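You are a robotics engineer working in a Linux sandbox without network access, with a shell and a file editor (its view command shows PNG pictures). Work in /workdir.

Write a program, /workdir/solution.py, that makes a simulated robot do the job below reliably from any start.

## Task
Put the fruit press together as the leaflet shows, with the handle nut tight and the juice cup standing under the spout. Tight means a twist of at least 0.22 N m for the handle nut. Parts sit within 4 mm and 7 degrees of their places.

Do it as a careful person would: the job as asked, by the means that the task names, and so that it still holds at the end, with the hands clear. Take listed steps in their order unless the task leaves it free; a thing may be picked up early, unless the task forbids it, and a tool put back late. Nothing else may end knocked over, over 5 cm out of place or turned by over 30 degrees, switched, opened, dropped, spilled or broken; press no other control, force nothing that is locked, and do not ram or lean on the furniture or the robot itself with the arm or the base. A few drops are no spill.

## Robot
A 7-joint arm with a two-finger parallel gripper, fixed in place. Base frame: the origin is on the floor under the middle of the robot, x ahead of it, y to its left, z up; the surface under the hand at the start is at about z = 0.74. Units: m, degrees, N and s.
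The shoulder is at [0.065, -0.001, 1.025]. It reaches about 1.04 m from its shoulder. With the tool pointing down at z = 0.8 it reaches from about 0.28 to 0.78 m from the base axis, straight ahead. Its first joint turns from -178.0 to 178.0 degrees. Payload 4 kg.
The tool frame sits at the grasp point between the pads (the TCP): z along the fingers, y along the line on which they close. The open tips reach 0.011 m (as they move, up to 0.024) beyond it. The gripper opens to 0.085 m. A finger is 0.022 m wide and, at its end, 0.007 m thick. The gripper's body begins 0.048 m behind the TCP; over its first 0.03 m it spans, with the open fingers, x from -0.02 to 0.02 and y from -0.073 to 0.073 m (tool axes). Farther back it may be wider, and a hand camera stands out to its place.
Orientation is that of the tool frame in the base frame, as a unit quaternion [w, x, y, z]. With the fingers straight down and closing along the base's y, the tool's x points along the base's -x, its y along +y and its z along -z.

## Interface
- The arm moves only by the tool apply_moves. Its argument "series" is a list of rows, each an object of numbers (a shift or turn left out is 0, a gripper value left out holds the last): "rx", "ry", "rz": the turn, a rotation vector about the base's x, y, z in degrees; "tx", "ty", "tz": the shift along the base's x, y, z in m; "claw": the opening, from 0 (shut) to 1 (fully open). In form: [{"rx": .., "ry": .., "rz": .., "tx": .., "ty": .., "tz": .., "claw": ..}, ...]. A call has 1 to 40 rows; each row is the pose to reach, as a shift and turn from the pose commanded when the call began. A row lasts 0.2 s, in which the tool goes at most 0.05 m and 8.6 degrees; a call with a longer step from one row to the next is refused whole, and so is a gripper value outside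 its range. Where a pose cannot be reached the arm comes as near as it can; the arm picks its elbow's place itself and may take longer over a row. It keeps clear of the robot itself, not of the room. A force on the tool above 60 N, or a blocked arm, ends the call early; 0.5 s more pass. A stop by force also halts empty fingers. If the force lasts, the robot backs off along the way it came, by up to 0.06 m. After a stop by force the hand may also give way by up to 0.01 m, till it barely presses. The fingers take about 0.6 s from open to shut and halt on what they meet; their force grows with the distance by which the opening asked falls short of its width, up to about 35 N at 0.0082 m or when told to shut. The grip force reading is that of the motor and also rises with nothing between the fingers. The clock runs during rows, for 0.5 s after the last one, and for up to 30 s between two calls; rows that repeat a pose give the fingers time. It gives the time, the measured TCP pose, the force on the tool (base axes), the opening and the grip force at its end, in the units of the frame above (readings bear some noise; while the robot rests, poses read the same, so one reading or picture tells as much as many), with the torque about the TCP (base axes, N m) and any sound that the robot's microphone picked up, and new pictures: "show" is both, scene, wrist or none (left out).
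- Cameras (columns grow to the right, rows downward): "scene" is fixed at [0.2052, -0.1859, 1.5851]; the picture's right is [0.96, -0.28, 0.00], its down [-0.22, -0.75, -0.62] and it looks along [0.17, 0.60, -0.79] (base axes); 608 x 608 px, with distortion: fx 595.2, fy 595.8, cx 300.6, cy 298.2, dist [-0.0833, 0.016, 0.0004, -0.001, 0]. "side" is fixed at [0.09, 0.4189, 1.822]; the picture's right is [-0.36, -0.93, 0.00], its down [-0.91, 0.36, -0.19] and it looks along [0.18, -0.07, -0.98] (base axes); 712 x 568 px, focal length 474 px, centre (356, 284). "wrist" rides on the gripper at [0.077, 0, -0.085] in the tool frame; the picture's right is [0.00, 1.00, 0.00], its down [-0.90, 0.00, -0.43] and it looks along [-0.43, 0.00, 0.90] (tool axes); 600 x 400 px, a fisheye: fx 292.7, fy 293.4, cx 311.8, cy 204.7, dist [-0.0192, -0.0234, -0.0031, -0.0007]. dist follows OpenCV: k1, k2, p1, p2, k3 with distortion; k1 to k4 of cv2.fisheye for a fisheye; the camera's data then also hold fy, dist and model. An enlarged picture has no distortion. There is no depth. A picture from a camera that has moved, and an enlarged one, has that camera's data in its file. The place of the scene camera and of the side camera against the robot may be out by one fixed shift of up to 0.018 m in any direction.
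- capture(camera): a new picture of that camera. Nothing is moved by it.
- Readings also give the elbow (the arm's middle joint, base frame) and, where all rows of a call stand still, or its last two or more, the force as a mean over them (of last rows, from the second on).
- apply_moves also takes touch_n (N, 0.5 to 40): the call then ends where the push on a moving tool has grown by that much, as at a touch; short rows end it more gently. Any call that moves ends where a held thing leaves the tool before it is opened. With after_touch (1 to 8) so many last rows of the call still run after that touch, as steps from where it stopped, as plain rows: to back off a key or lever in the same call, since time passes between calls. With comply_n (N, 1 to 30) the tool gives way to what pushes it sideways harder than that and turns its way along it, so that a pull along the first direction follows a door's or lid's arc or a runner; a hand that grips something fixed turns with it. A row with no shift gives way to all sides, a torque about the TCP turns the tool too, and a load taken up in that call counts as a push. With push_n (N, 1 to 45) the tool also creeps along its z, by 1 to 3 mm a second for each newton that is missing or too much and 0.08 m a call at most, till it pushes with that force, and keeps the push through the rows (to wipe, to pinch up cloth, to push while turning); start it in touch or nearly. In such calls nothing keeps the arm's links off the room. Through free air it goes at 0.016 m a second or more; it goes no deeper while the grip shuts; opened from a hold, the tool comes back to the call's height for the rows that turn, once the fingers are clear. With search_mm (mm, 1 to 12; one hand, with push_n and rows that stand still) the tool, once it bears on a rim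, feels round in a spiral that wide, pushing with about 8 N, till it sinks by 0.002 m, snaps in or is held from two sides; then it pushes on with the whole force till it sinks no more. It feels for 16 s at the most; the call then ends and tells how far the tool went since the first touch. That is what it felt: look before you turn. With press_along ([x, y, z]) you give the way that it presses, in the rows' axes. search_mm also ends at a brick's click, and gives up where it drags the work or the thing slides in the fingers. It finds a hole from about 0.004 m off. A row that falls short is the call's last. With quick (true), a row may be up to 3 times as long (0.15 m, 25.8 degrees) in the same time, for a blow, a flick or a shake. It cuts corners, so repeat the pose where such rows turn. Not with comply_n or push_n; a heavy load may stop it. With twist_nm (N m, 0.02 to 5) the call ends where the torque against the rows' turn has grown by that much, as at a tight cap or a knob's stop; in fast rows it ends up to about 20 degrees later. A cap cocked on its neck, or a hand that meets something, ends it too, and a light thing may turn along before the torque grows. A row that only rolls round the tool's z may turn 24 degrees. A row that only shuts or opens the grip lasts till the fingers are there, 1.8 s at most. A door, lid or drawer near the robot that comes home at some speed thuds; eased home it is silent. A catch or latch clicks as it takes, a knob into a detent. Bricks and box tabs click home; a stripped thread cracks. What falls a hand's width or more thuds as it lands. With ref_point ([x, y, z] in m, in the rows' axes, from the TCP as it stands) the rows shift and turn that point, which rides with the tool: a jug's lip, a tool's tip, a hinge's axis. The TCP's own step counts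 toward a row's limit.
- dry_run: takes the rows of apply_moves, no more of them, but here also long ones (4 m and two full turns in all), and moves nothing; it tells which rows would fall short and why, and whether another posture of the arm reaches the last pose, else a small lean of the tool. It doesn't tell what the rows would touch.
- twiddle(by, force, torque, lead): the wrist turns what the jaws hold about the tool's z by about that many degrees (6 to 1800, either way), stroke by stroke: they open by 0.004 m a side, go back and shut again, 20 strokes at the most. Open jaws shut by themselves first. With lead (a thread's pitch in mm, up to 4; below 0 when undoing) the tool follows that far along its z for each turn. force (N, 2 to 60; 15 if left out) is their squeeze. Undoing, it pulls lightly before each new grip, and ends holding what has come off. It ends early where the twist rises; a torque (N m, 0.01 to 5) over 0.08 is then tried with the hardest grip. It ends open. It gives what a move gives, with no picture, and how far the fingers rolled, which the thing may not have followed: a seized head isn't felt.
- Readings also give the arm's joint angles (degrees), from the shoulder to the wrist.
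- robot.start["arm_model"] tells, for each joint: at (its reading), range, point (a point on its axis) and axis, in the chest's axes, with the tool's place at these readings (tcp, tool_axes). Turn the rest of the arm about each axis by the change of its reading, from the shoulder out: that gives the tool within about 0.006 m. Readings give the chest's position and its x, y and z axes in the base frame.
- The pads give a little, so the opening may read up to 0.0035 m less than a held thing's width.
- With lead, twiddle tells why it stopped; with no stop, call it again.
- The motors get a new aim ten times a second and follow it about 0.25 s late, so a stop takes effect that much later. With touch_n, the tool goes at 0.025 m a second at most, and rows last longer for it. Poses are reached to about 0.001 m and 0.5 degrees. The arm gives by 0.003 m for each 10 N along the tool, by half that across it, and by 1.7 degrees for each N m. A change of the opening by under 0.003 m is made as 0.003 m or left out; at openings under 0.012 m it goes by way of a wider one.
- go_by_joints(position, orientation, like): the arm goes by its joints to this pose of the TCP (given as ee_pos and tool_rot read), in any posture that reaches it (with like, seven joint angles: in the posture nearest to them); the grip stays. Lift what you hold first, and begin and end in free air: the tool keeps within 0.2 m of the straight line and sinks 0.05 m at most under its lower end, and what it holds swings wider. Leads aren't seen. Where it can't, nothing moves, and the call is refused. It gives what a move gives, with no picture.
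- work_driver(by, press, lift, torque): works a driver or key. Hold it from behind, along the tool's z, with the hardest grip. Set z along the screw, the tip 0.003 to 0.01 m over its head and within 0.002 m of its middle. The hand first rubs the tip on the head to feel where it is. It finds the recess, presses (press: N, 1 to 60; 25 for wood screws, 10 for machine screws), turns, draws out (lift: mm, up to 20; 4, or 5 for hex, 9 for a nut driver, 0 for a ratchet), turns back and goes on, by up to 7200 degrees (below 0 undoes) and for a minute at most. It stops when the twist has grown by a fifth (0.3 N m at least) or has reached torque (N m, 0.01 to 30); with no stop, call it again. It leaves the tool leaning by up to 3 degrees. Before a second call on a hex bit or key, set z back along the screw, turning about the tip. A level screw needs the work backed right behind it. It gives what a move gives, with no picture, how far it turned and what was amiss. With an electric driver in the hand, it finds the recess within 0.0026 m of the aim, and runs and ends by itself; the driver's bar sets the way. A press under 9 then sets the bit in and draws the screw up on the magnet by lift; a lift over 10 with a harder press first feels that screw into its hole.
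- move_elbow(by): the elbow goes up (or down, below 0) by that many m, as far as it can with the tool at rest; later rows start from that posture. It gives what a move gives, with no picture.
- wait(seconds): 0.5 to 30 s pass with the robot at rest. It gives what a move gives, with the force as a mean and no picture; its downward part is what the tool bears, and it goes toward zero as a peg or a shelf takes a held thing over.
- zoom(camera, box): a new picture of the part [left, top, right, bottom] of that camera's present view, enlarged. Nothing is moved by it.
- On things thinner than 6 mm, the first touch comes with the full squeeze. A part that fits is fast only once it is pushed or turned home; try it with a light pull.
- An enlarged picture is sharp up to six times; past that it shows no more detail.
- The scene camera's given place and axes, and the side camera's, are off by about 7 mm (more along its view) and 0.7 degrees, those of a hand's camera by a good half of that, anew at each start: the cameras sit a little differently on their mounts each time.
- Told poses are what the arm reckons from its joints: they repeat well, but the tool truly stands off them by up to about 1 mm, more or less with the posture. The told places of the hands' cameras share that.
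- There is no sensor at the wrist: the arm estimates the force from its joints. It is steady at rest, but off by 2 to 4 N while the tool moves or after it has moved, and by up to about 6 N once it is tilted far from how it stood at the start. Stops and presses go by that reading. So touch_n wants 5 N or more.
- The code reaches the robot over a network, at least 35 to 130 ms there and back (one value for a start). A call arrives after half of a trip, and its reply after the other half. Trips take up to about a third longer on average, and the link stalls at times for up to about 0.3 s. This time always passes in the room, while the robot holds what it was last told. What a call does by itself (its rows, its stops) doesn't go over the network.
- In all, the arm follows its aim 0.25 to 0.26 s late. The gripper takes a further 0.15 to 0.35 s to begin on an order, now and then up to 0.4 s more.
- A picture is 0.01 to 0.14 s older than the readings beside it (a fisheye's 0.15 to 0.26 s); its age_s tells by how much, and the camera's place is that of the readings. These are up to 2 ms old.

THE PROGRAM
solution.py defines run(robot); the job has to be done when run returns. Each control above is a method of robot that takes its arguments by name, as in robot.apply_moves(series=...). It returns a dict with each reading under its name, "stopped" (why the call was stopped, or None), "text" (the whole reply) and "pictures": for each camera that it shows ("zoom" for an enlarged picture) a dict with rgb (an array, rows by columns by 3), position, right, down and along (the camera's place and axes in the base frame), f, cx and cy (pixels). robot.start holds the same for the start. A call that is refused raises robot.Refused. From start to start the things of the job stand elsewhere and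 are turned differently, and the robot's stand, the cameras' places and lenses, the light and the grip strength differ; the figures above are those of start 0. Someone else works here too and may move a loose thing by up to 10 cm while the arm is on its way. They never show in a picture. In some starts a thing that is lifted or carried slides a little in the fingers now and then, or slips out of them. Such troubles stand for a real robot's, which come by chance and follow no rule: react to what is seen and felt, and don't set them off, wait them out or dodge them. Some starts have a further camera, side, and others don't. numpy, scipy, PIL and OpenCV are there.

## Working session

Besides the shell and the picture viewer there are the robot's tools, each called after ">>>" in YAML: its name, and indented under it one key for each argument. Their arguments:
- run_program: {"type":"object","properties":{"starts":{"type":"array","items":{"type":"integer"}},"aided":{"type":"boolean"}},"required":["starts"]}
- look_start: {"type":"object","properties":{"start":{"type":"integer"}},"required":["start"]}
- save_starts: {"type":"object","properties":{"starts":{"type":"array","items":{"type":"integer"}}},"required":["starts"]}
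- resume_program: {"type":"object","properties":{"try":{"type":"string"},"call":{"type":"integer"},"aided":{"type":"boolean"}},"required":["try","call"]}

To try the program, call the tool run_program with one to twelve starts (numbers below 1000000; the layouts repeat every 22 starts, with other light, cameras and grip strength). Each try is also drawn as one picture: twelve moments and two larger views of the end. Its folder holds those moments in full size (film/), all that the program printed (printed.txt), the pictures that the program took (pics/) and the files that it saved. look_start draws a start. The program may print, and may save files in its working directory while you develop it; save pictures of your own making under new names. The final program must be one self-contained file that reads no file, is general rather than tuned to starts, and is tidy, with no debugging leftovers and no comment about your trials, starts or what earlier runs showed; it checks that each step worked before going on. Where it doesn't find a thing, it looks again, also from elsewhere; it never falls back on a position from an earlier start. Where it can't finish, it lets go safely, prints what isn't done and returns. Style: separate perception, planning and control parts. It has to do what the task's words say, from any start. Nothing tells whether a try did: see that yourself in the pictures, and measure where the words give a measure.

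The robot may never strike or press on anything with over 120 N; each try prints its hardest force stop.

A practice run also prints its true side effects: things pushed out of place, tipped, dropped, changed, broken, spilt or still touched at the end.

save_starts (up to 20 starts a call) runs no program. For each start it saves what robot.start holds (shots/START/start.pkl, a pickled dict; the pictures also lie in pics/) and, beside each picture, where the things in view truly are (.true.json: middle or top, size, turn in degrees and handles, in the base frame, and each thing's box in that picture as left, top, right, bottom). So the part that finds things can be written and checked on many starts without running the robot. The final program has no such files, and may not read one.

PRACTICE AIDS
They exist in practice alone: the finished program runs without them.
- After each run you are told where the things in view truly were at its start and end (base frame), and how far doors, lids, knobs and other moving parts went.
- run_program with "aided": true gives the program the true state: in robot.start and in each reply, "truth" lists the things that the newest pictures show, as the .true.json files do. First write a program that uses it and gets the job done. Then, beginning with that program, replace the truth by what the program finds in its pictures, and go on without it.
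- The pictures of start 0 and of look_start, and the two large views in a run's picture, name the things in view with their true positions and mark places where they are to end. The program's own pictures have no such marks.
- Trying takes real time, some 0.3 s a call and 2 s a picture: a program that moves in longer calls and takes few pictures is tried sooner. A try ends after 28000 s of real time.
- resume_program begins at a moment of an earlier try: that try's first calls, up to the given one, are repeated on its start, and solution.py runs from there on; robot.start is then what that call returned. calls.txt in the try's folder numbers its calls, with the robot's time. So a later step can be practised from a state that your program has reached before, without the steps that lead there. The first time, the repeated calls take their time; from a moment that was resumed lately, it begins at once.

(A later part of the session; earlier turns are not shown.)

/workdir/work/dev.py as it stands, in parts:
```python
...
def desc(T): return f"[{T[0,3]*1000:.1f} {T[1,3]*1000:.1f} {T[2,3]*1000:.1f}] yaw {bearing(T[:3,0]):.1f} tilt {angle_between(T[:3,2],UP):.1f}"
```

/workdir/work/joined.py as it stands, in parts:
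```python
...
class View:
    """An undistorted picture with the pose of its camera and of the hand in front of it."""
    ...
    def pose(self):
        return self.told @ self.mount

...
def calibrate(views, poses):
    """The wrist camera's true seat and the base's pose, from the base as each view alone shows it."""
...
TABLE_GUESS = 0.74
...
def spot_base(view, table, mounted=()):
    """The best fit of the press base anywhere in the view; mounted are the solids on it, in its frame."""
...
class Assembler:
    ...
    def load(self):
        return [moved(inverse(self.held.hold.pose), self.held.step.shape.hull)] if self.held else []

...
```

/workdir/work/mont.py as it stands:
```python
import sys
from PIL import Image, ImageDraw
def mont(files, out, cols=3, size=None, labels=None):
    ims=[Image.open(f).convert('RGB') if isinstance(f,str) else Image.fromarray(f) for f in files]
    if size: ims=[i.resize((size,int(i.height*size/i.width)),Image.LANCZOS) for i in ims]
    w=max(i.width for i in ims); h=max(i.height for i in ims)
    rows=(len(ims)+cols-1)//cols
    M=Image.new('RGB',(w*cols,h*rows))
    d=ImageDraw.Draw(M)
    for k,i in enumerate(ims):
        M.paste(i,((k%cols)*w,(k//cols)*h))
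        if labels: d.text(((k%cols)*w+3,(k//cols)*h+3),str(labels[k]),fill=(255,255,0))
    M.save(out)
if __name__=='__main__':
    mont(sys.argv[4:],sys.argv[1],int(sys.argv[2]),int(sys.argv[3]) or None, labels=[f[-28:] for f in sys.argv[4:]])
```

>>> run_program:
  starts: [20,21,133,136,137,138,140,143,144,148,149,150]

```text
start 20: the program ran to its end; ended at 1231 s after 556 calls; force stops 0; side effects: none; picture: runs/031_start20/film.png
truly, at the start (base frame, m): press base middle [0.338, 0.526, 0.839], turned -44.0 degrees; socket ring middle [0.135, 0.838, 0.756], turned -48.0 degrees; top hoop middle [-0.005, 0.74, 0.756], turned 132.0 degrees; stave middle [0.374, 0.331, 0.785], turned -47.0 degrees; stave middle [0.411, 0.291, 0.785], turned -47.0 degrees; stave middle [0.448, 0.25, 0.785], turned -47.0 degrees; stave middle [0.485, 0.21, 0.785], turned -47.0 degrees; stave middle [0.523, 0.169, 0.785], turned -47.0 degrees; stave middle [0.422, 0.375, 0.785], turned -47.0 degrees; stave middle [0.459, 0.335, 0.785], turned -47.0 degrees; stave middle [0.496, 0.294, 0.785], turned -47.0 degrees; stave middle [0.533, 0.254, 0.785], turned -47.0 degrees; stave middle [0.57, 0.213, 0.785], turned -47.0 degrees; drain disc middle [0.08, 0.562, 0.76], turned 117.0 degrees; pressing plate middle [0.183, 0.68, 0.762], turned 132.0 degrees; spacer block middle [0.481, 0.449, 0.756], turned 154.0 degrees
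truly, at the end (base frame, m): press base middle [0.338, 0.526, 0.839], turned -44.0 degrees; socket ring middle [0.362, 0.551, 0.82], turned -44.0 degrees; top hoop middle [0.362, 0.551, 0.884], turned 132.0 degrees; stave middle [0.408, 0.575, 0.852], turned -62.0 degrees; stave middle [0.413, 0.544, 0.852], turned 82.0 degrees; stave middle [0.399, 0.514, 0.852], turned 45.0 degrees; stave middle [0.37, 0.5, 0.852], turned 10.0 degrees; stave middle [0.338, 0.504, 0.852], turned 154.0 degrees; stave middle [0.385, 0.598, 0.852], turned -26.0 degrees; stave middle [0.352, 0.602, 0.852], turned -170.0 degrees; stave middle [0.324, 0.587, 0.852], turned 46.0 degrees; stave middle [0.31, 0.559, 0.852], turned 82.0 degrees; stave middle [0.315, 0.527, 0.852], turned 118.0 degrees; drain disc middle [0.361, 0.551, 0.824], turned 106.0 degrees; pressing plate middle [0.361, 0.551, 0.85], turned 150.0 degrees; spacer block middle [0.361, 0.551, 0.872], turned 161.0 degrees
The press is assembled, the handle nut is tight and the cup stands under the spout.

start 21: the program ran to its end; ended at 1267 s after 549 calls; force stops 0; side effects: none; picture: runs/031_start21/film.png
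truly, at the start (base frame, m): press base middle [0.354, 0.474, 0.839], turned -46.0 degrees; socket ring middle [0.111, 0.843, 0.755], turned -59.0 degrees; top hoop middle [0.02, 0.642, 0.756], turned 98.0 degrees; stave middle [0.364, 0.251, 0.785], turned -45.0 degrees; stave middle [0.403, 0.212, 0.785], turned -45.0 degrees; stave middle [0.442, 0.173, 0.785], turned -45.0 degrees; stave middle [0.481, 0.134, 0.785], turned -45.0 degrees; stave middle [0.52, 0.095, 0.785], turned -45.0 degrees; stave middle [0.41, 0.297, 0.785], turned -45.0 degrees; stave middle [0.449, 0.258, 0.785], turned -45.0 degrees; stave middle [0.488, 0.219, 0.785], turned -45.0 degrees; stave middle [0.527, 0.18, 0.785], turned -45.0 degrees; stave middle [0.566, 0.141, 0.785], turned -45.0 degrees; drain disc middle [0.131, 0.514, 0.76], turned -30.0 degrees; pressing plate middle [0.198, 0.601, 0.762], turned 135.0 degrees; spacer block middle [0.474, 0.326, 0.756], turned -23.0 degrees
truly, at the end (base frame, m): press base middle [0.354, 0.474, 0.839], turned -46.0 degrees; socket ring middle [0.379, 0.497, 0.82], turned -46.0 degrees; top hoop middle [0.379, 0.497, 0.884], turned 97.0 degrees; stave middle [0.425, 0.52, 0.852], turned 116.0 degrees; stave middle [0.43, 0.488, 0.852], turned 80.0 degrees; stave middle [0.415, 0.459, 0.852], turned 44.0 degrees; stave middle [0.387, 0.445, 0.852], turned 8.0 degrees; stave middle [0.355, 0.451, 0.852], turned -28.0 degrees; stave middle [0.405, 0.543, 0.852], turned -28.0 degrees; stave middle [0.373, 0.548, 0.852], turned -172.0 degrees; stave middle [0.343, 0.534, 0.852], turned 44.0 degrees; stave middle [0.328, 0.507, 0.852], turned 80.0 degrees; stave middle [0.332, 0.475, 0.852], turned 116.0 degrees; drain disc middle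 [0.378, 0.498, 0.824], turned -96.0 degrees; pressing plate middle [0.378, 0.497, 0.85], turned 156.0 degrees; spacer block middle [0.378, 0.497, 0.872], turned 27.0 degrees
The press is assembled, the handle nut is tight and the cup stands under the spout.

start 133: the program ran to its end; ended at 1307 s after 558 calls; force stops 0; side effects: none; picture: runs/031_start133/film.png
truly, at the start (base frame, m): press base middle [0.32, 0.529, 0.839], turned -42.0 degrees; socket ring middle [0.142, 0.838, 0.756], turned -47.0 degrees; top hoop middle [0.003, 0.737, 0.756], turned 133.0 degrees; stave middle [0.37, 0.326, 0.785], turned -46.0 degrees; stave middle [0.408, 0.286, 0.785], turned -46.0 degrees; stave middle [0.445, 0.246, 0.785], turned -46.0 degrees; stave middle [0.483, 0.206, 0.785], turned -46.0 degrees; stave middle [0.521, 0.167, 0.785], turned -46.0 degrees; stave middle [0.417, 0.371, 0.785], turned -46.0 degrees; stave middle [0.455, 0.331, 0.785], turned -46.0 degrees; stave middle [0.493, 0.291, 0.785], turned -46.0 degrees; stave middle [0.53, 0.251, 0.785], turned -46.0 degrees; stave middle [0.568, 0.211, 0.785], turned -46.0 degrees; drain disc middle [0.092, 0.613, 0.76], turned 93.0 degrees; pressing plate middle [0.192, 0.68, 0.762], turned 133.0 degrees; spacer block middle [0.482, 0.419, 0.756], turned 134.0 degrees
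truly, at the end (base frame, m): press base middle [0.32, 0.529, 0.839], turned -42.0 degrees; socket ring middle [0.343, 0.554, 0.82], turned -41.0 degrees; top hoop middle [0.344, 0.554, 0.884], turned 86.0 degrees; stave middle [0.388, 0.581, 0.852], turned -60.0 degrees; stave middle [0.396, 0.55, 0.852], turned 85.0 degrees; stave middle [0.383, 0.52, 0.852], turned 49.0 degrees; stave middle [0.355, 0.504, 0.852], turned 13.0 degrees; stave middle [0.323, 0.507, 0.852], turned 157.0 degrees; stave middle [0.365, 0.602, 0.852], turned -23.0 degrees; stave middle [0.333, 0.605, 0.852], turned -167.0 degrees; stave middle [0.304, 0.589, 0.852], turned 48.0 degrees; stave middle [0.292, 0.559, 0.852], turned 85.0 degrees; stave middle [0.298, 0.528, 0.852], turned 121.0 degrees; drain disc middle [0.343, 0.554, 0.824], turned 70.0 degrees; pressing plate middle [0.343, 0.555, 0.85], turned 154.0 degrees; spacer block middle [0.343, 0.555, 0.872], turned 122.0 degrees
Trying again: the top hoop isn't where it was seen.
The press is assembled, the handle nut is tight and the cup stands under the spout.

start 136: the program ran to its end; ended at 1559 s after 632 calls; force stops 0; side effects: none; picture: runs/031_start136/film.png
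truly, at the start (base frame, m): press base middle [0.361, 0.403, 0.839], turned -47.0 degrees; socket ring middle [0.205, 0.737, 0.756], turned 131.0 degrees; top hoop middle [0.042, 0.615, 0.756], turned 135.0 degrees; stave middle [0.4, 0.216, 0.785], turned -45.0 degrees; stave middle [0.438, 0.177, 0.785], turned -45.0 degrees; stave middle [0.477, 0.138, 0.785], turned -45.0 degrees; stave middle [0.516, 0.099, 0.785], turned -45.0 degrees; stave middle [0.555, 0.06, 0.785], turned -45.0 degrees; stave middle [0.445, 0.262, 0.785], turned -45.0 degrees; stave middle [0.484, 0.223, 0.785], turned -45.0 degrees; stave middle [0.523, 0.184, 0.785], turned -45.0 degrees; stave middle [0.562, 0.145, 0.785], turned -45.0 degrees; stave middle [0.601, 0.106, 0.785], turned -45.0 degrees; drain disc middle [0.102, 0.462, 0.76], turned 64.0 degrees; pressing plate middle [0.203, 0.534, 0.762], turned -138.0 degrees; spacer block middle [0.466, 0.079, 0.755], turned -49.0 degrees
truly, at the end (base frame, m): press base middle [0.361, 0.403, 0.839], turned -47.0 degrees; socket ring middle [0.385, 0.426, 0.82], turned 133.0 degrees; top hoop middle [0.384, 0.426, 0.884], turned 133.0 degrees; stave middle [0.42, 0.387, 0.852], turned -136.0 degrees; stave middle [0.378, 0.478, 0.852], turned -173.0 degrees; stave middle [0.349, 0.464, 0.852], turned 43.0 degrees; stave middle [0.392, 0.374, 0.852], turned 8.0 degrees; stave middle [0.36, 0.38, 0.852], turned -29.0 degrees; stave middle [0.409, 0.472, 0.852], turned -29.0 degrees; stave middle [0.432, 0.448, 0.852], turned 115.0 degrees; stave middle [0.436, 0.416, 0.852], turned 79.0 degrees; stave middle [0.333, 0.435, 0.852], turned 79.0 degrees; stave middle [0.337, 0.404, 0.852], turned 115.0 degrees; drain disc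 middle [0.385, 0.426, 0.824], turned -6.0 degrees; pressing plate middle [0.386, 0.426, 0.85], turned -123.0 degrees; spacer block middle [0.386, 0.426, 0.904], turned 66.0 degrees
Trying again: the socket ring slipped out of the hand.
Trying again: the stave slipped out of the hand.
Trying again: the fingers met something on the way down to the stave.
Trying again: the stave isn't where it was seen.
The press is assembled, the handle nut is tight and the cup stands under the spout.

start 137: the program ran to its end; ended at 1277 s after 552 calls; force stops 0; side effects: none; picture: runs/031_start137/film.png
truly, at the start (base frame, m): press base middle [0.335, 0.494, 0.839], turned -46.0 degrees; socket ring middle [0.146, 0.788, 0.756], turned -151.0 degrees; top hoop middle [0.007, 0.651, 0.756], turned 135.0 degrees; stave middle [0.359, 0.236, 0.785], turned -45.0 degrees; stave middle [0.398, 0.197, 0.785], turned -45.0 degrees; stave middle [0.437, 0.158, 0.785], turned -45.0 degrees; stave middle [0.476, 0.119, 0.785], turned -45.0 degrees; stave middle [0.515, 0.081, 0.785], turned -45.0 degrees; stave middle [0.405, 0.282, 0.785], turned -45.0 degrees; stave middle [0.444, 0.243, 0.785], turned -45.0 degrees; stave middle [0.483, 0.204, 0.785], turned -45.0 degrees; stave middle [0.522, 0.166, 0.785], turned -45.0 degrees; stave middle [0.56, 0.127, 0.785], turned -45.0 degrees; drain disc middle [0.091, 0.517, 0.76], turned 45.0 degrees; pressing plate middle [0.198, 0.601, 0.762], turned 135.0 degrees; spacer block middle [0.458, 0.351, 0.756], turned 46.0 degrees
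truly, at the end (base frame, m): press base middle [0.335, 0.494, 0.839], turned -46.0 degrees; socket ring middle [0.359, 0.517, 0.82], turned 134.0 degrees; top hoop middle [0.359, 0.517, 0.884], turned 134.0 degrees; stave middle [0.406, 0.54, 0.852], turned -64.0 degrees; stave middle [0.41, 0.509, 0.852], turned 80.0 degrees; stave middle [0.395, 0.48, 0.852], turned 44.0 degrees; stave middle [0.366, 0.466, 0.852], turned 8.0 degrees; stave middle [0.334, 0.471, 0.852], turned -28.0 degrees; stave middle [0.383, 0.564, 0.852], turned -28.0 degrees; stave middle [0.351, 0.569, 0.852], turned -172.0 degrees; stave middle [0.323, 0.555, 0.852], turned 44.0 degrees; stave middle [0.308, 0.527, 0.852], turned 80.0 degrees; stave middle [0.312, 0.495, 0.852], turned 116.0 degrees; drain disc middle [0.359, 0.518, 0.824], turned -5.0 degrees; pressing plate middle [0.359, 0.518, 0.85], turned 152.0 degrees; spacer block middle [0.359, 0.518, 0.872], turned 66.0 degrees
The press is assembled, the handle nut is tight and the cup stands under the spout.

start 138: the program ran to its end; ended at 1303 s after 580 calls; force stops 0; side effects: none; picture: runs/031_start138/film.png
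truly, at the start (base frame, m): press base middle [0.371, 0.434, 0.839], turned -38.0 degrees; socket ring middle [0.177, 0.774, 0.756], turned -171.0 degrees; top hoop middle [0.042, 0.615, 0.756], turned 135.0 degrees; stave middle [0.4, 0.216, 0.785], turned -45.0 degrees; stave middle [0.438, 0.177, 0.785], turned -45.0 degrees; stave middle [0.477, 0.138, 0.785], turned -45.0 degrees; stave middle [0.516, 0.099, 0.785], turned -45.0 degrees; stave middle [0.555, 0.06, 0.785], turned -45.0 degrees; stave middle [0.445, 0.262, 0.785], turned -45.0 degrees; stave middle [0.484, 0.223, 0.785], turned -45.0 degrees; stave middle [0.523, 0.184, 0.785], turned -45.0 degrees; stave middle [0.562, 0.145, 0.785], turned -45.0 degrees; stave middle [0.601, 0.106, 0.785], turned -45.0 degrees; drain disc middle [0.083, 0.476, 0.76], turned 134.0 degrees; pressing plate middle [0.233, 0.566, 0.762], turned 135.0 degrees; spacer block middle [0.5, 0.329, 0.756], turned 86.0 degrees
truly, at the end (base frame, m): press base middle [0.371, 0.434, 0.839], turned -38.0 degrees; socket ring middle [0.391, 0.462, 0.82], turned 142.0 degrees; top hoop middle [0.392, 0.463, 0.884], turned 142.0 degrees; stave middle [0.435, 0.491, 0.852], turned 124.0 degrees; stave middle [0.443, 0.461, 0.852], turned 88.0 degrees; stave middle [0.433, 0.431, 0.852], turned 52.0 degrees; stave middle [0.406, 0.412, 0.852], turned 16.0 degrees; stave middle [0.374, 0.413, 0.852], turned -20.0 degrees; stave middle [0.409, 0.512, 0.852], turned -20.0 degrees; stave middle [0.377, 0.512, 0.852], turned 16.0 degrees; stave middle [0.35, 0.495, 0.852], turned 52.0 degrees; stave middle [0.339, 0.464, 0.852], turned 88.0 degrees; stave middle [0.348, 0.433, 0.852], turned 124.0 degrees; drain disc middle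 [0.392, 0.462, 0.824], turned 51.0 degrees; pressing plate middle [0.392, 0.461, 0.85], turned 120.0 degrees; spacer block middle [0.392, 0.462, 0.872], turned 111.0 degrees
Trying again: the stave slipped out of the hand.
The stave was held up 11 mm above its seat.
Trying again: the spacer block slipped out of the hand.
The press is assembled, the handle nut is tight and the cup stands under the spout.

start 140: the program ran to its end; ended at 1261 s after 554 calls; force stops 0; side effects: none; picture: runs/031_start140/film.png
truly, at the start (base frame, m): press base middle [0.372, 0.435, 0.839], turned -45.0 degrees; socket ring middle [0.136, 0.773, 0.756], turned 138.0 degrees; top hoop middle [0.079, 0.602, 0.756], turned 134.0 degrees; stave middle [0.4, 0.216, 0.785], turned -45.0 degrees; stave middle [0.438, 0.177, 0.785], turned -45.0 degrees; stave middle [0.477, 0.138, 0.785], turned -45.0 degrees; stave middle [0.516, 0.099, 0.785], turned -45.0 degrees; stave middle [0.555, 0.06, 0.785], turned -45.0 degrees; stave middle [0.445, 0.262, 0.785], turned -45.0 degrees; stave middle [0.484, 0.223, 0.785], turned -45.0 degrees; stave middle [0.523, 0.184, 0.785], turned -45.0 degrees; stave middle [0.562, 0.145, 0.785], turned -45.0 degrees; stave middle [0.601, 0.106, 0.785], turned -45.0 degrees; drain disc middle [0.165, 0.476, 0.76], turned -27.0 degrees; pressing plate middle [0.276, 0.608, 0.762], turned 169.0 degrees; spacer block middle [0.347, 0.192, 0.754], turned -170.0 degrees
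truly, at the end (base frame, m): press base middle [0.372, 0.435, 0.839], turned -46.0 degrees; socket ring middle [0.397, 0.459, 0.82], turned 134.0 degrees; top hoop middle [0.397, 0.459, 0.884], turned 133.0 degrees; stave middle [0.444, 0.482, 0.852], turned 116.0 degrees; stave middle [0.448, 0.45, 0.852], turned 80.0 degrees; stave middle [0.434, 0.422, 0.852], turned 44.0 degrees; stave middle [0.405, 0.408, 0.852], turned 8.0 degrees; stave middle [0.373, 0.413, 0.852], turned -28.0 degrees; stave middle [0.421, 0.505, 0.852], turned -27.0 degrees; stave middle [0.39, 0.511, 0.852], turned 8.0 degrees; stave middle [0.361, 0.496, 0.852], turned 44.0 degrees; stave middle [0.346, 0.468, 0.852], turned 81.0 degrees; stave middle [0.35, 0.436, 0.852], turned 117.0 degrees; drain disc middle [0.397, 0.458, 0.824], turned -104.0 degrees; pressing plate middle [0.396, 0.458, 0.85], turned -177.0 degrees; spacer block middle [0.397, 0.459, 0.888], turned 117.0 degrees
The press is assembled, the handle nut is tight and the cup stands under the spout.

start 143: the program ran to its end; ended at 1254 s after 556 calls; force stops 0; side effects: none; picture: runs/031_start143/film.png
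truly, at the start (base frame, m): press base middle [0.327, 0.38, 0.839], turned -44.0 degrees; socket ring middle [0.122, 0.737, 0.756], turned 113.0 degrees; top hoop middle [-0.026, 0.619, 0.756], turned -53.0 degrees; stave middle [0.374, 0.186, 0.785], turned -46.0 degrees; stave middle [0.412, 0.146, 0.785], turned -46.0 degrees; stave middle [0.45, 0.106, 0.785], turned -46.0 degrees; stave middle [0.488, 0.067, 0.785], turned -46.0 degrees; stave middle [0.526, 0.027, 0.785], turned -46.0 degrees; stave middle [0.421, 0.231, 0.785], turned -46.0 degrees; stave middle [0.459, 0.191, 0.785], turned -46.0 degrees; stave middle [0.497, 0.151, 0.785], turned -46.0 degrees; stave middle [0.535, 0.112, 0.785], turned -46.0 degrees; stave middle [0.573, 0.072, 0.785], turned -46.0 degrees; drain disc middle [0.085, 0.474, 0.76], turned 49.0 degrees; pressing plate middle [0.209, 0.57, 0.762], turned 33.0 degrees; spacer block middle [0.479, 0.307, 0.756], turned 50.0 degrees
truly, at the end (base frame, m): press base middle [0.326, 0.38, 0.839], turned -44.0 degrees; socket ring middle [0.35, 0.404, 0.82], turned 136.0 degrees; top hoop middle [0.351, 0.404, 0.884], turned -52.0 degrees; stave middle [0.397, 0.428, 0.852], turned 118.0 degrees; stave middle [0.402, 0.397, 0.852], turned 82.0 degrees; stave middle [0.388, 0.368, 0.852], turned 45.0 degrees; stave middle [0.36, 0.353, 0.852], turned 10.0 degrees; stave middle [0.327, 0.358, 0.852], turned -26.0 degrees; stave middle [0.373, 0.45, 0.852], turned -26.0 degrees; stave middle [0.342, 0.456, 0.852], turned -171.0 degrees; stave middle [0.313, 0.44, 0.852], turned 45.0 degrees; stave middle [0.299, 0.412, 0.852], turned 82.0 degrees; stave middle [0.305, 0.38, 0.852], turned 118.0 degrees; drain disc middle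 [0.349, 0.404, 0.824], turned -40.0 degrees; pressing plate middle [0.35, 0.403, 0.85], turned 41.0 degrees; spacer block middle [0.35, 0.404, 0.872], turned 21.0 degrees
The press is assembled, the handle nut is tight and the cup stands under the spout.

start 144: the program ran to its end; ended at 1276 s after 548 calls; force stops 0; side effects: none; picture: runs/031_start144/film.png
truly, at the start (base frame, m): press base middle [0.384, 0.435, 0.839], turned -46.0 degrees; socket ring middle [0.177, 0.721, 0.756], turned -45.0 degrees; top hoop middle [0.042, 0.615, 0.756], turned 135.0 degrees; stave middle [0.399, 0.219, 0.785], turned -45.0 degrees; stave middle [0.438, 0.18, 0.785], turned -45.0 degrees; stave middle [0.477, 0.142, 0.785], turned -45.0 degrees; stave middle [0.517, 0.103, 0.785], turned -45.0 degrees; stave middle [0.556, 0.065, 0.785], turned -45.0 degrees; stave middle [0.445, 0.265, 0.785], turned -45.0 degrees; stave middle [0.484, 0.227, 0.785], turned -45.0 degrees; stave middle [0.523, 0.188, 0.785], turned -45.0 degrees; stave middle [0.562, 0.15, 0.785], turned -45.0 degrees; stave middle [0.601, 0.111, 0.785], turned -45.0 degrees; drain disc middle [0.132, 0.453, 0.76], turned 21.0 degrees; pressing plate middle [0.233, 0.566, 0.762], turned 135.0 degrees; spacer block middle [0.384, 0.158, 0.754], turned 59.0 degrees
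truly, at the end (base frame, m): press base middle [0.384, 0.435, 0.839], turned -46.0 degrees; socket ring middle [0.409, 0.458, 0.82], turned -46.0 degrees; top hoop middle [0.409, 0.458, 0.884], turned 134.0 degrees; stave middle [0.456, 0.481, 0.852], turned 116.0 degrees; stave middle [0.461, 0.45, 0.852], turned 80.0 degrees; stave middle [0.445, 0.421, 0.852], turned 44.0 degrees; stave middle [0.416, 0.406, 0.852], turned 8.0 degrees; stave middle [0.385, 0.412, 0.852], turned -29.0 degrees; stave middle [0.434, 0.504, 0.852], turned -28.0 degrees; stave middle [0.402, 0.51, 0.852], turned 8.0 degrees; stave middle [0.372, 0.495, 0.852], turned 44.0 degrees; stave middle [0.358, 0.467, 0.852], turned 80.0 degrees; stave middle [0.362, 0.436, 0.852], turned 116.0 degrees; drain disc middle [0.409, 0.458, 0.824], turned -69.0 degrees; pressing plate middle [0.408, 0.459, 0.85], turned 152.0 degrees; spacer block middle [0.41, 0.458, 0.888], turned -18.0 degrees
The press is assembled, the handle nut is tight and the cup stands under the spout.

start 148: the program ran to its end; ended at 1262 s after 554 calls; force stops 0; side effects: none; picture: runs/031_start148/film.png
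truly, at the start (base frame, m): press base middle [0.348, 0.421, 0.839], turned -48.0 degrees; socket ring middle [0.09, 0.726, 0.756], turned -32.0 degrees; top hoop middle [0.007, 0.58, 0.756], turned 135.0 degrees; stave middle [0.373, 0.181, 0.785], turned -44.0 degrees; stave middle [0.412, 0.143, 0.785], turned -44.0 degrees; stave middle [0.451, 0.104, 0.785], turned -44.0 degrees; stave middle [0.491, 0.066, 0.785], turned -44.0 degrees; stave middle [0.53, 0.028, 0.785], turned -44.0 degrees; stave middle [0.418, 0.228, 0.785], turned -44.0 degrees; stave middle [0.457, 0.189, 0.785], turned -44.0 degrees; stave middle [0.497, 0.151, 0.785], turned -44.0 degrees; stave middle [0.536, 0.113, 0.785], turned -44.0 degrees; stave middle [0.576, 0.074, 0.785], turned -44.0 degrees; drain disc middle [0.07, 0.425, 0.76], turned -43.0 degrees; pressing plate middle [0.156, 0.545, 0.762], turned -137.0 degrees; spacer block middle [0.435, 0.294, 0.756], turned -46.0 degrees
truly, at the end (base frame, m): press base middle [0.348, 0.421, 0.839], turned -48.0 degrees; socket ring middle [0.372, 0.444, 0.82], turned -48.0 degrees; top hoop middle [0.373, 0.444, 0.884], turned 130.0 degrees; stave middle [0.42, 0.465, 0.852], turned 115.0 degrees; stave middle [0.423, 0.434, 0.852], turned 79.0 degrees; stave middle [0.408, 0.405, 0.852], turned 42.0 degrees; stave middle [0.378, 0.392, 0.852], turned 7.0 degrees; stave middle [0.347, 0.398, 0.852], turned -30.0 degrees; stave middle [0.398, 0.489, 0.852], turned -30.0 degrees; stave middle [0.367, 0.495, 0.852], turned 6.0 degrees; stave middle [0.337, 0.482, 0.852], turned 42.0 degrees; stave middle [0.321, 0.455, 0.852], turned 79.0 degrees; stave middle [0.324, 0.422, 0.852], turned 114.0 degrees; drain disc middle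 [0.373, 0.444, 0.824], turned -143.0 degrees; pressing plate middle [0.373, 0.444, 0.85], turned -122.0 degrees; spacer block middle [0.373, 0.444, 0.872], turned -12.0 degrees
The press is assembled, the handle nut is tight and the cup stands under the spout.

start 149: the program ran to its end; ended at 1278 s after 553 calls; force stops 0; side effects: none; picture: runs/031_start149/film.png
truly, at the start (base frame, m): press base middle [0.479, 0.467, 0.839], turned -42.0 degrees; socket ring middle [0.279, 0.769, 0.756], turned -45.0 degrees; top hoop middle [0.171, 0.647, 0.756], turned -51.0 degrees; stave middle [0.505, 0.242, 0.785], turned -43.0 degrees; stave middle [0.545, 0.204, 0.785], turned -43.0 degrees; stave middle [0.585, 0.166, 0.785], turned -43.0 degrees; stave middle [0.625, 0.128, 0.785], turned -43.0 degrees; stave middle [0.665, 0.091, 0.785], turned -43.0 degrees; stave middle [0.55, 0.289, 0.785], turned -43.0 degrees; stave middle [0.59, 0.251, 0.785], turned -43.0 degrees; stave middle [0.63, 0.213, 0.785], turned -43.0 degrees; stave middle [0.67, 0.176, 0.785], turned -43.0 degrees; stave middle [0.71, 0.138, 0.785], turned -43.0 degrees; drain disc middle [0.217, 0.492, 0.76], turned -15.0 degrees; pressing plate middle [0.352, 0.616, 0.762], turned 121.0 degrees; spacer block middle [0.584, 0.325, 0.756], turned 168.0 degrees
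truly, at the end (base frame, m): press base middle [0.479, 0.467, 0.839], turned -42.0 degrees; socket ring middle [0.501, 0.491, 0.82], turned -42.0 degrees; top hoop middle [0.501, 0.492, 0.884], turned -122.0 degrees; stave middle [0.522, 0.54, 0.852], turned -24.0 degrees; stave middle [0.49, 0.543, 0.852], turned 12.0 degrees; stave middle [0.462, 0.527, 0.852], turned 48.0 degrees; stave middle [0.511, 0.44, 0.852], turned 12.0 degrees; stave middle [0.456, 0.465, 0.852], turned 120.0 degrees; stave middle [0.546, 0.517, 0.852], turned -60.0 degrees; stave middle [0.553, 0.486, 0.852], turned 84.0 degrees; stave middle [0.54, 0.456, 0.852], turned 48.0 degrees; stave middle [0.45, 0.497, 0.852], turned 85.0 degrees; stave middle [0.48, 0.444, 0.852], turned -24.0 degrees; drain disc middle [0.501, 0.492, 0.824], turned -63.0 degrees; pressing plate middle [0.501, 0.493, 0.85], turned 116.0 degrees; spacer block middle [0.501, 0.492, 0.872], turned 171.0 degrees
The press is assembled, the handle nut is tight and the cup stands under the spout.

start 150: the program ran to its end; ended at 1770 s after 653 calls; force stops 0; side effects: none; picture: runs/031_start150/film.png
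truly, at the start (base frame, m): press base middle [0.239, 0.45, 0.839], turned -43.0 degrees; socket ring middle [0.078, 0.789, 0.756], turned -122.0 degrees; top hoop middle [-0.064, 0.651, 0.756], turned 135.0 degrees; stave middle [0.289, 0.27, 0.785], turned -47.0 degrees; stave middle [0.326, 0.23, 0.785], turned -47.0 degrees; stave middle [0.364, 0.189, 0.785], turned -47.0 degrees; stave middle [0.401, 0.149, 0.785], turned -47.0 degrees; stave middle [0.438, 0.109, 0.785], turned -47.0 degrees; stave middle [0.336, 0.314, 0.785], turned -47.0 degrees; stave middle [0.374, 0.274, 0.785], turned -47.0 degrees; stave middle [0.411, 0.233, 0.785], turned -47.0 degrees; stave middle [0.449, 0.193, 0.785], turned -47.0 degrees; stave middle [0.486, 0.153, 0.785], turned -47.0 degrees; drain disc middle [0.035, 0.523, 0.76], turned 135.0 degrees; pressing plate middle [0.127, 0.601, 0.762], turned 135.0 degrees; spacer block middle [0.389, 0.351, 0.756], turned -138.0 degrees
truly, at the end (base frame, m): press base middle [0.222, 0.458, 0.839], turned -38.0 degrees; socket ring middle [0.243, 0.484, 0.82], turned 142.0 degrees; top hoop middle [0.245, 0.484, 0.885], turned 98.0 degrees; stave middle [0.229, 0.534, 0.852], turned -165.0 degrees; stave middle [0.202, 0.516, 0.853], turned -128.0 degrees; stave middle [0.194, 0.486, 0.853], turned -92.0 degrees; stave middle [0.283, 0.452, 0.852], turned 52.0 degrees; stave middle [0.2, 0.456, 0.853], turned 123.0 degrees; stave middle [0.261, 0.533, 0.852], turned -20.0 degrees; stave middle [0.287, 0.513, 0.853], turned 124.0 degrees; stave middle [0.295, 0.482, 0.852], turned 88.0 degrees; stave middle [0.224, 0.435, 0.852], turned -22.0 degrees; stave middle [0.256, 0.433, 0.852], turned 15.0 degrees; drain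 disc middle [0.243, 0.484, 0.824], turned 137.0 degrees; pressing plate middle [0.039, 0.502, 0.762], turned -37.0 degrees; spacer block middle [0.389, 0.351, 0.756], turned -138.0 degrees
Trying again: the stave slipped out of the hand.
Trying again: the fingers met something on the way down to the stave.
Trying again: the top hoop isn't where it was seen.
The pressing plate was held up 51 mm above its seat.
The pressing plate was held up 49 mm above its seat.
The pressing plate was held up 50 mm above its seat.
Trying again: the pressing plate doesn't go in.
The pressing plate was held up 49 mm above its seat.
The pressing plate was held up 49 mm above its seat.
The pressing plate was held up 49 mm above its seat.
Trying again: the pressing plate doesn't go in.
Trying again: the pressing plate slipped out of the hand.
The pressing plate was held up 49 mm above its seat.
The pressing plate was held up 49 mm above its seat.
The pressing plate was held up 49 mm above its seat.
Trying again: the pressing plate doesn't go in.
The pressing plate was held up 49 mm above its seat.
The pressing plate was held up 49 mm above its seat.
The pressing plate was held up 49 mm above its seat.
Trying again: the pressing plate doesn't go in.
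Trying again: the pressing plate slipped out of the hand.
Trying again: the fingers didn't close on the pressing plate.
Trying again: the fingers didn't close on the pressing plate.
Trying again: the fingers didn't close on the pressing plate.
Trying again: the fingers didn't close on the pressing plate.
Trying again: the fingers didn't close on the pressing plate.
Trying again: the pressing plate isn't where it was seen.
Trying again: the fingers didn't close on the pressing plate.
Trying again: the pressing plate isn't where it was seen.
Stopped: there is no pressing plate that the hand can get at.
Not done: pressing plate, spacer block, spacer block, spacer block, washer, handle nut, juice cup
```

View /workdir/runs/031_start150/film.png

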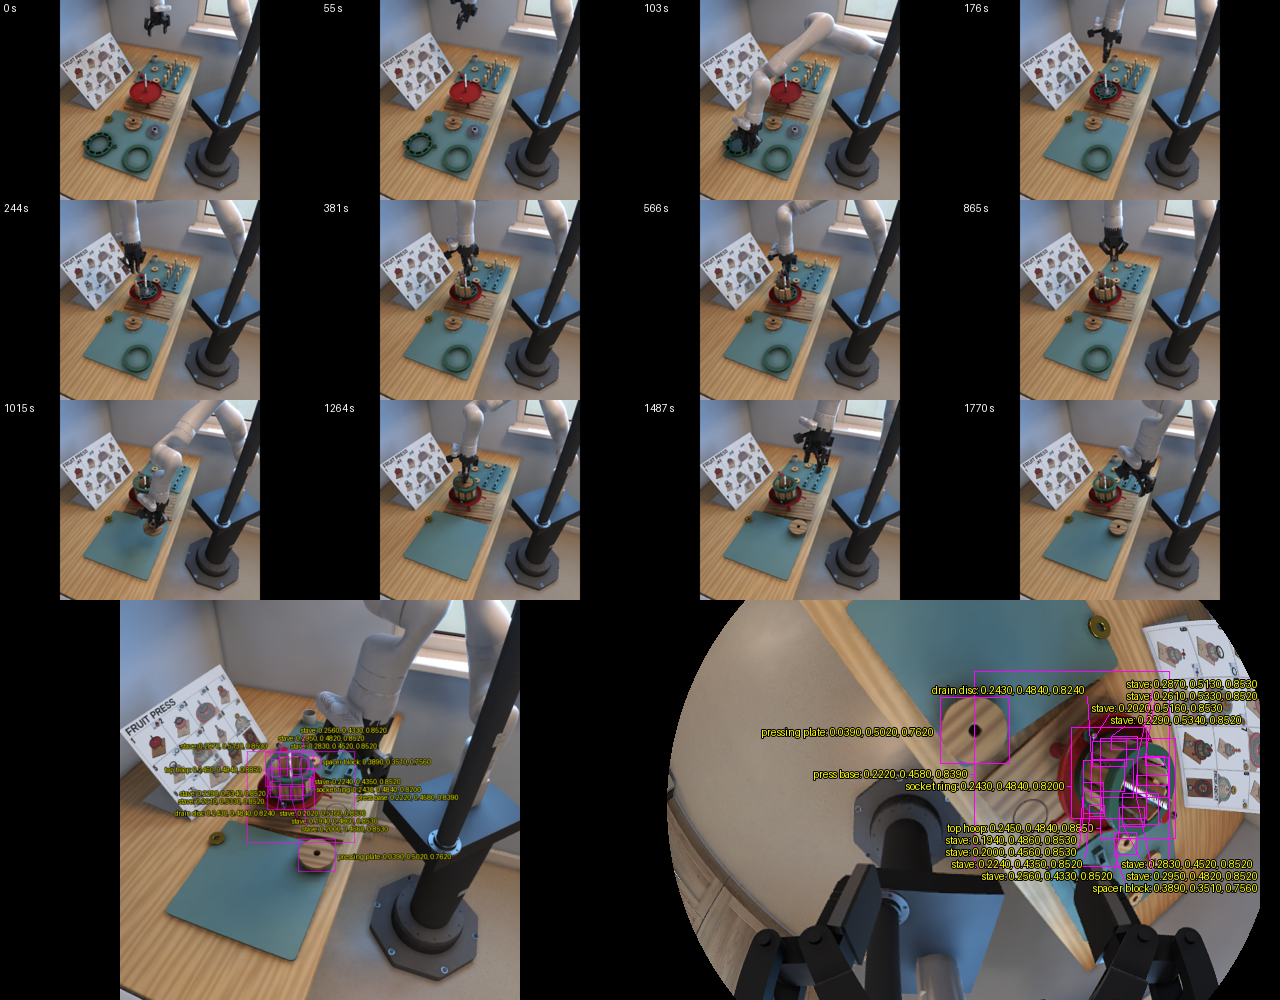

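```bash
cd /workdir; ls runs/031_start150 runs/031_start150/film; ls runs/031_start150/pics/*.png | wc -l; ls runs/031_start150/pics/*.png | xargs -n1 basename | tr '\n' ' ' | cut -c1-3000; grep -c zoom runs/031_start150/calls.txt
```

```text
runs/031_start150:
calls.txt
film
film.png
pics
printed.txt
solution.py

runs/031_start150/film:
00_0s.png
01_55s.png
02_103s.png
03_176s.png
04_244s.png
05_381s.png
06_566s.png
07_865s.png
08_1015s.png
09_1264s.png
10_1487s.png
11_1770s.png
252
000_scene.png 000_side.png 000_wrist.png 001_zoom.png 004_zoom.png 007_zoom.png 010_zoom.png 013_zoom.png 016_zoom.png 019_zoom.png 022_zoom.png 025_zoom.png 028_zoom.png 031_zoom.png 034_zoom.png 037_zoom.png 040_zoom.png 042_zoom.png 049_zoom.png 050_zoom.png 052_zoom.png 053_zoom.png 060_zoom.png 063_zoom.png 065_zoom.png 072_zoom.png 073_zoom.png 075_zoom.png 076_zoom.png 086_zoom.png 088_zoom.png 090_zoom.png 097_zoom.png 098_zoom.png 100_zoom.png 101_zoom.png 107_zoom.png 109_zoom.png 112_zoom.png 118_zoom.png 119_zoom.png 121_zoom.png 122_zoom.png 128_zoom.png 130_zoom.png 132_zoom.png 139_zoom.png 140_zoom.png 143_zoom.png 144_zoom.png 149_zoom.png 151_zoom.png 154_zoom.png 159_zoom.png 160_zoom.png 163_zoom.png 164_zoom.png 169_zoom.png 171_zoom.png 174_zoom.png 179_zoom.png 180_zoom.png 183_zoom.png 184_zoom.png 189_zoom.png 191_zoom.png 193_zoom.png 199_zoom.png 200_zoom.png 202_zoom.png 203_zoom.png 209_zoom.png 211_zoom.png 213_zoom.png 220_zoom.png 222_zoom.png 224_zoom.png 227_zoom.png 229_zoom.png 231_zoom.png 234_zoom.png 237_zoom.png 245_zoom.png 248_zoom.png 251_zoom.png 253_zoom.png 258_zoom.png 259_zoom.png 261_zoom.png 263_zoom.png 264_zoom.png 266_zoom.png 267_zoom.png 273_zoom.png 275_zoom.png 277_zoom.png 283_zoom.png 284_zoom.png 286_zoom.png 287_zoom.png 292_zoom.png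 295_zoom.png 297_zoom.png 303_zoom.png 304_zoom.png 306_zoom.png 307_zoom.png 312_zoom.png 315_zoom.png 317_zoom.png 319_zoom.png 322_zoom.png 324_zoom.png 329_zoom.png 336_zoom.png 338_zoom.png 343_zoom.png 349_zoom.png 352_zoom.png 357_zoom.png 363_zoom.png 365_zoom.png 371_zoom.png 372_zoom.png 374_zoom.png 375_zoom.png 380_zoom.png 382_zoom.png 385_zoom.png 388_zoom.png 390_zoom.png 393_zoom.png 395_zoom.png 400_zoom.png 401_zoom.png 403_zoom.png 404_zoom.png 409_zoom.png 411_zoom.png 413_zoom.png 415_zoom.png 421_zoom.png 422_zoom.png 424_zoom.png 425_zoom.png 429_zoom.png 430_zoom.png 432_zoom.png 433_zoom.png 437_zoom.png 438_zoom.png 440_zoom.png 441_zoom.png 445_zoom.png 452_zoom.png 454_zoom.png 459_zoom.png 460_zoom.png 462_zoom.png 463_zoom.png 467_zoom.png 468_zoom.png 470_zoom.png 471_zoom.png 476_zoom.png 477_zoom.png 479_zoom.png 480_zoom.png 484_zoom.png 490_zoom.png 492_zoom.png 498_zoom.png 501_zoom.png 503_zoom.png 505_zoom.png 510_zoom.png 511_zoom.png 513_zoom.png 514_zoom.png 518_zoom.png 519_zoom.png 521_zoom.png 522_zoom.png 526_zoom.png 527_zoom.png 529_zoom.png 530_zoom.png 535_zoom.png 541_zoom.png 543_zoom.png 548_zoom.png 549_zoom.png 551_zoom.png 552_zoom.png 556_zoom.png 557_zoom.png 559_zoom.png 560_zoom.png 565_zoom.png 566_zoom.png 568_zoom.png 569_zoom.png 573_zoom.png 579_zoom.png 581_zoom.png 587_zoom.png 589_zoom.png 592_zoom.png 594_zoom.png 600_zoom.png 602_zoom.png 604_zoom.png 606_zoom.png 615_zoom.png 618_zoom.png 620_zoom.png 622_zoom.png 628_zoom.png 630_zoom.png 632_zoom.png 634_zoom.png 641_zoom.png 643_zoom.png 645_zoom.png 647_zoom.png 653_zoom.png 655_zoom.png 657_zoom.png 659_zoom.png 661_zoom.png 664_zoom
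249
```

```bash
cd /workdir; p=runs/031_start150/pics; python3 work/mont.py work/m.png 4 420 $p/{400,401,403,404,409,421,422,424,425,429,432,433}_zoom.png
```

```text
(no output)
```

View /workdir/work/m.png

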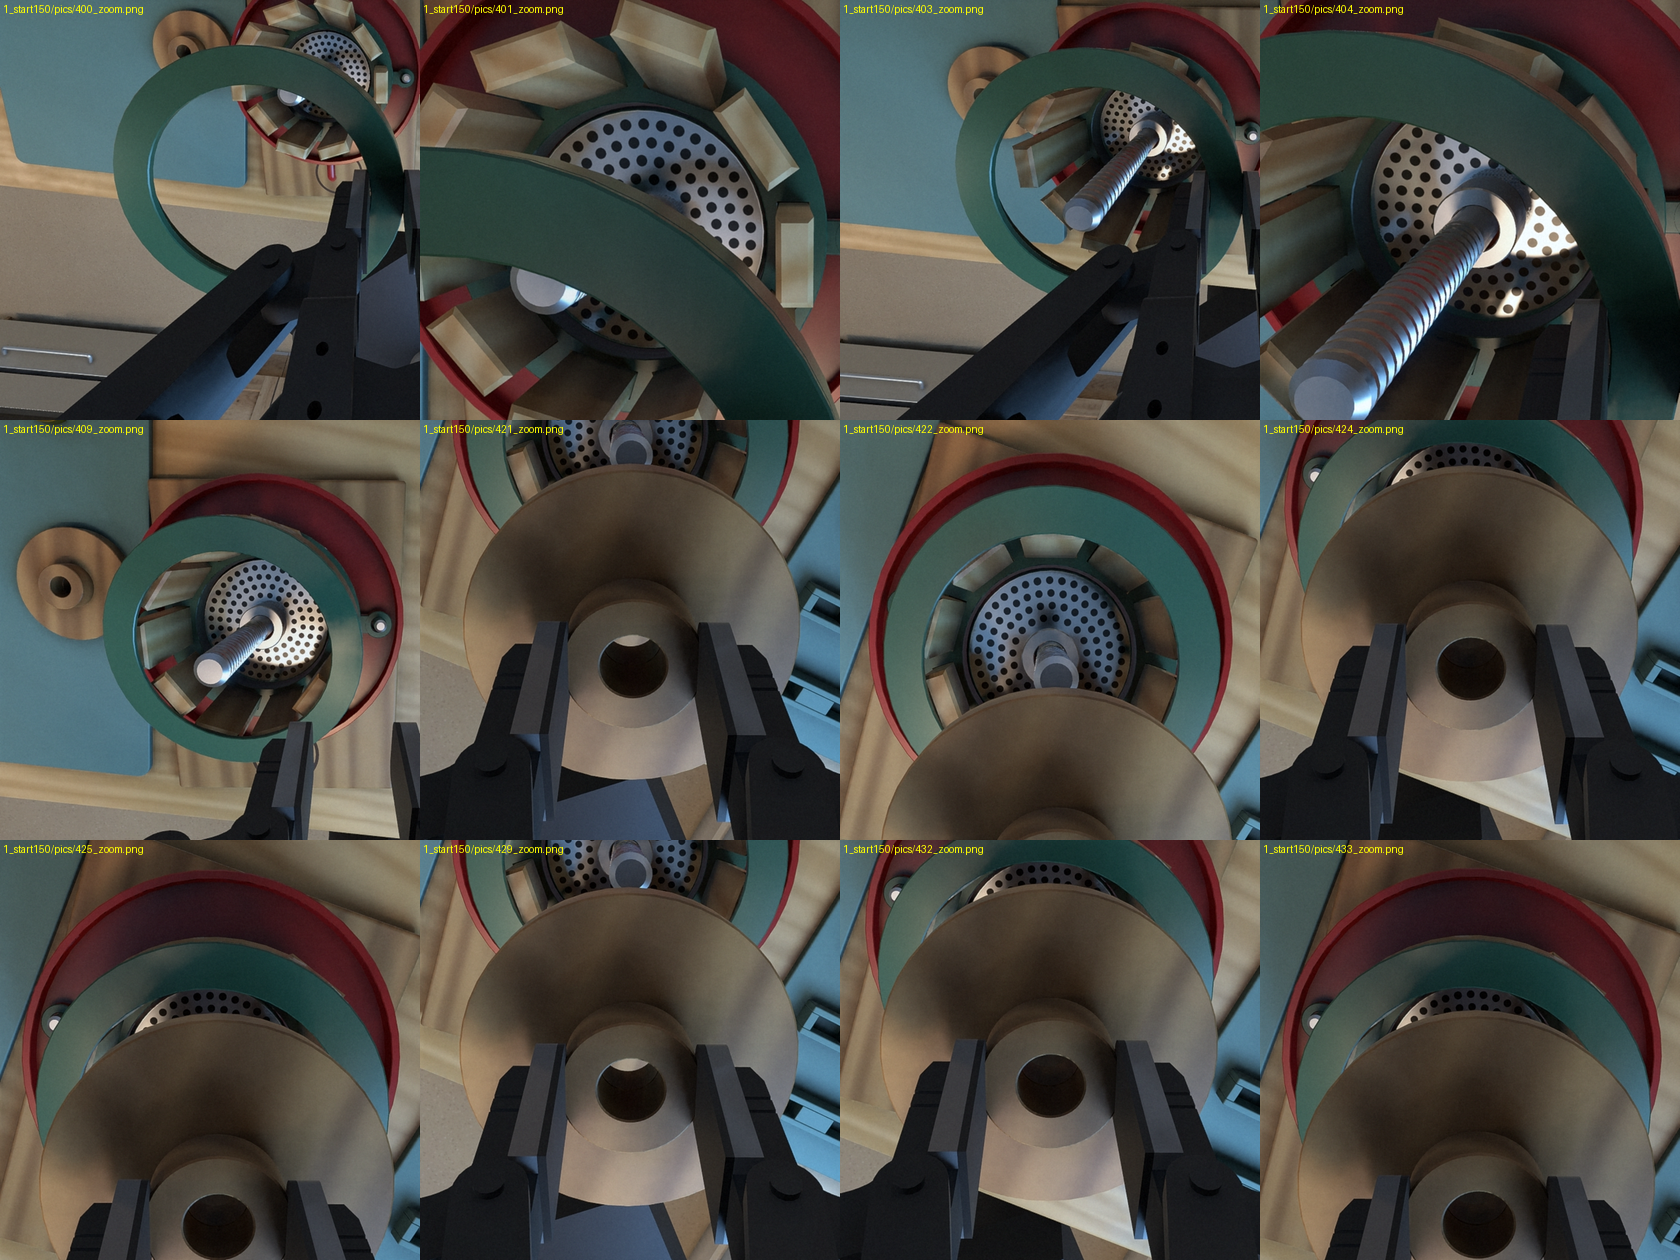

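```bash
cd /workdir/work; cat ../runs/031_start150/pics/409_zoom.json | cut -c1-500; cat > t45.py <<'E'
from dev import *
import json
from PIL import Image
def pic(run,n):
    d=json.load(open(f'../runs/{run}/pics/{n:03d}_zoom.json')); d['rgb']=np.array(Image.open(f'../runs/{run}/pics/{n:03d}_zoom.png').convert('RGB')); return d
def calib(run,ns):
    V=[View(pic(run,n)) for n in ns]; F=[spot_base(v,TABLE_GUESS) for v in V]
    return calibrate(V,[f.pose for f in F])
if __name__=='__main__':
    run='031_start150'; mount,fit=calib(run,[4,7,10,13]); print(desc(fit.pose),fit.support)
    pickle.dump((mount,fit.pose),open('c150.pkl','wb'))
    for n in (209,251,273,292,312,380,401,409,422,430,438,460,468,477,511,519,527,549,557,566):
        v=View(pic(run,n),mount); f=spot_base(v,fit.pose[2,3]); print(n,desc(f.pose),round(f.support,2))
E
python3 t45.py
```

```text
{"position": [0.3117, 0.482, 1.0915], "right": [0.7841, -0.6207, -0.0016], "down": [-0.5988, -0.7573, 0.2608], "along": [-0.1631, -0.2035, -0.9654], "f": 577.4, "cx": 489.7, "cy": 344.0, "age_s": 0.194}
[259.7 472.5 741.3] yaw -43.0 tilt 0.3 0.7612782536181056
209 [261.1 473.1 742.8] yaw -43.1 tilt 0.2 0.81
251 [0.0 0.0 0.0] yaw 0.0 tilt 0.0 0.0
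273 [242.3 483.5 742.7] yaw -38.0 tilt 0.2 0.78
292 [242.1 483.1 742.5] yaw -38.3 tilt 0.3 0.83
312 [242.8 482.1 739.3] yaw -38.5 tilt 0.4 0.79
380 [240.8 482.8 740.3] yaw -38.2 tilt 0.4 0.83
401 [0.0 0.0 0.0] yaw 0.0 tilt 0.0 0.0
409 [241.9 482.8 741.8] yaw -38.3 tilt 0.3 0.57
422 [241.7 482.8 741.6] yaw 129.9 tilt 0.3 0.45
430 [241.8 482.7 741.6] yaw 14.3 tilt 0.3 0.47
438 [241.6 482.7 741.5] yaw -56.6 tilt 0.3 0.47
460 [241.7 482.8 741.8] yaw -56.3 tilt 0.3 0.45
468 [241.8 482.5 741.5] yaw 128.4 tilt 0.3 0.45
477 [241.7 482.6 741.8] yaw -12.5 tilt 0.4 0.41
511 [241.9 482.5 741.6] yaw -56.3 tilt 0.3 0.45
519 [241.8 482.7 741.6] yaw -52.8 tilt 0.3 0.48
527 [241.9 482.9 741.7] yaw 160.1 tilt 0.3 0.45
549 [241.7 482.4 741.4] yaw -49.7 tilt 0.3 0.45
557 [241.9 482.6 741.9] yaw -56.7 tilt 0.3 0.46
566 [241.8 482.5 741.6] yaw 142.3 tilt 0.4 0.42
```

```bash
cd /workdir; p=runs/031_start150/pics; python3 work/mont.py work/m.png 3 600 $p/{380,401,409,422,430,566}_zoom.png
```

```text
(no output)
```

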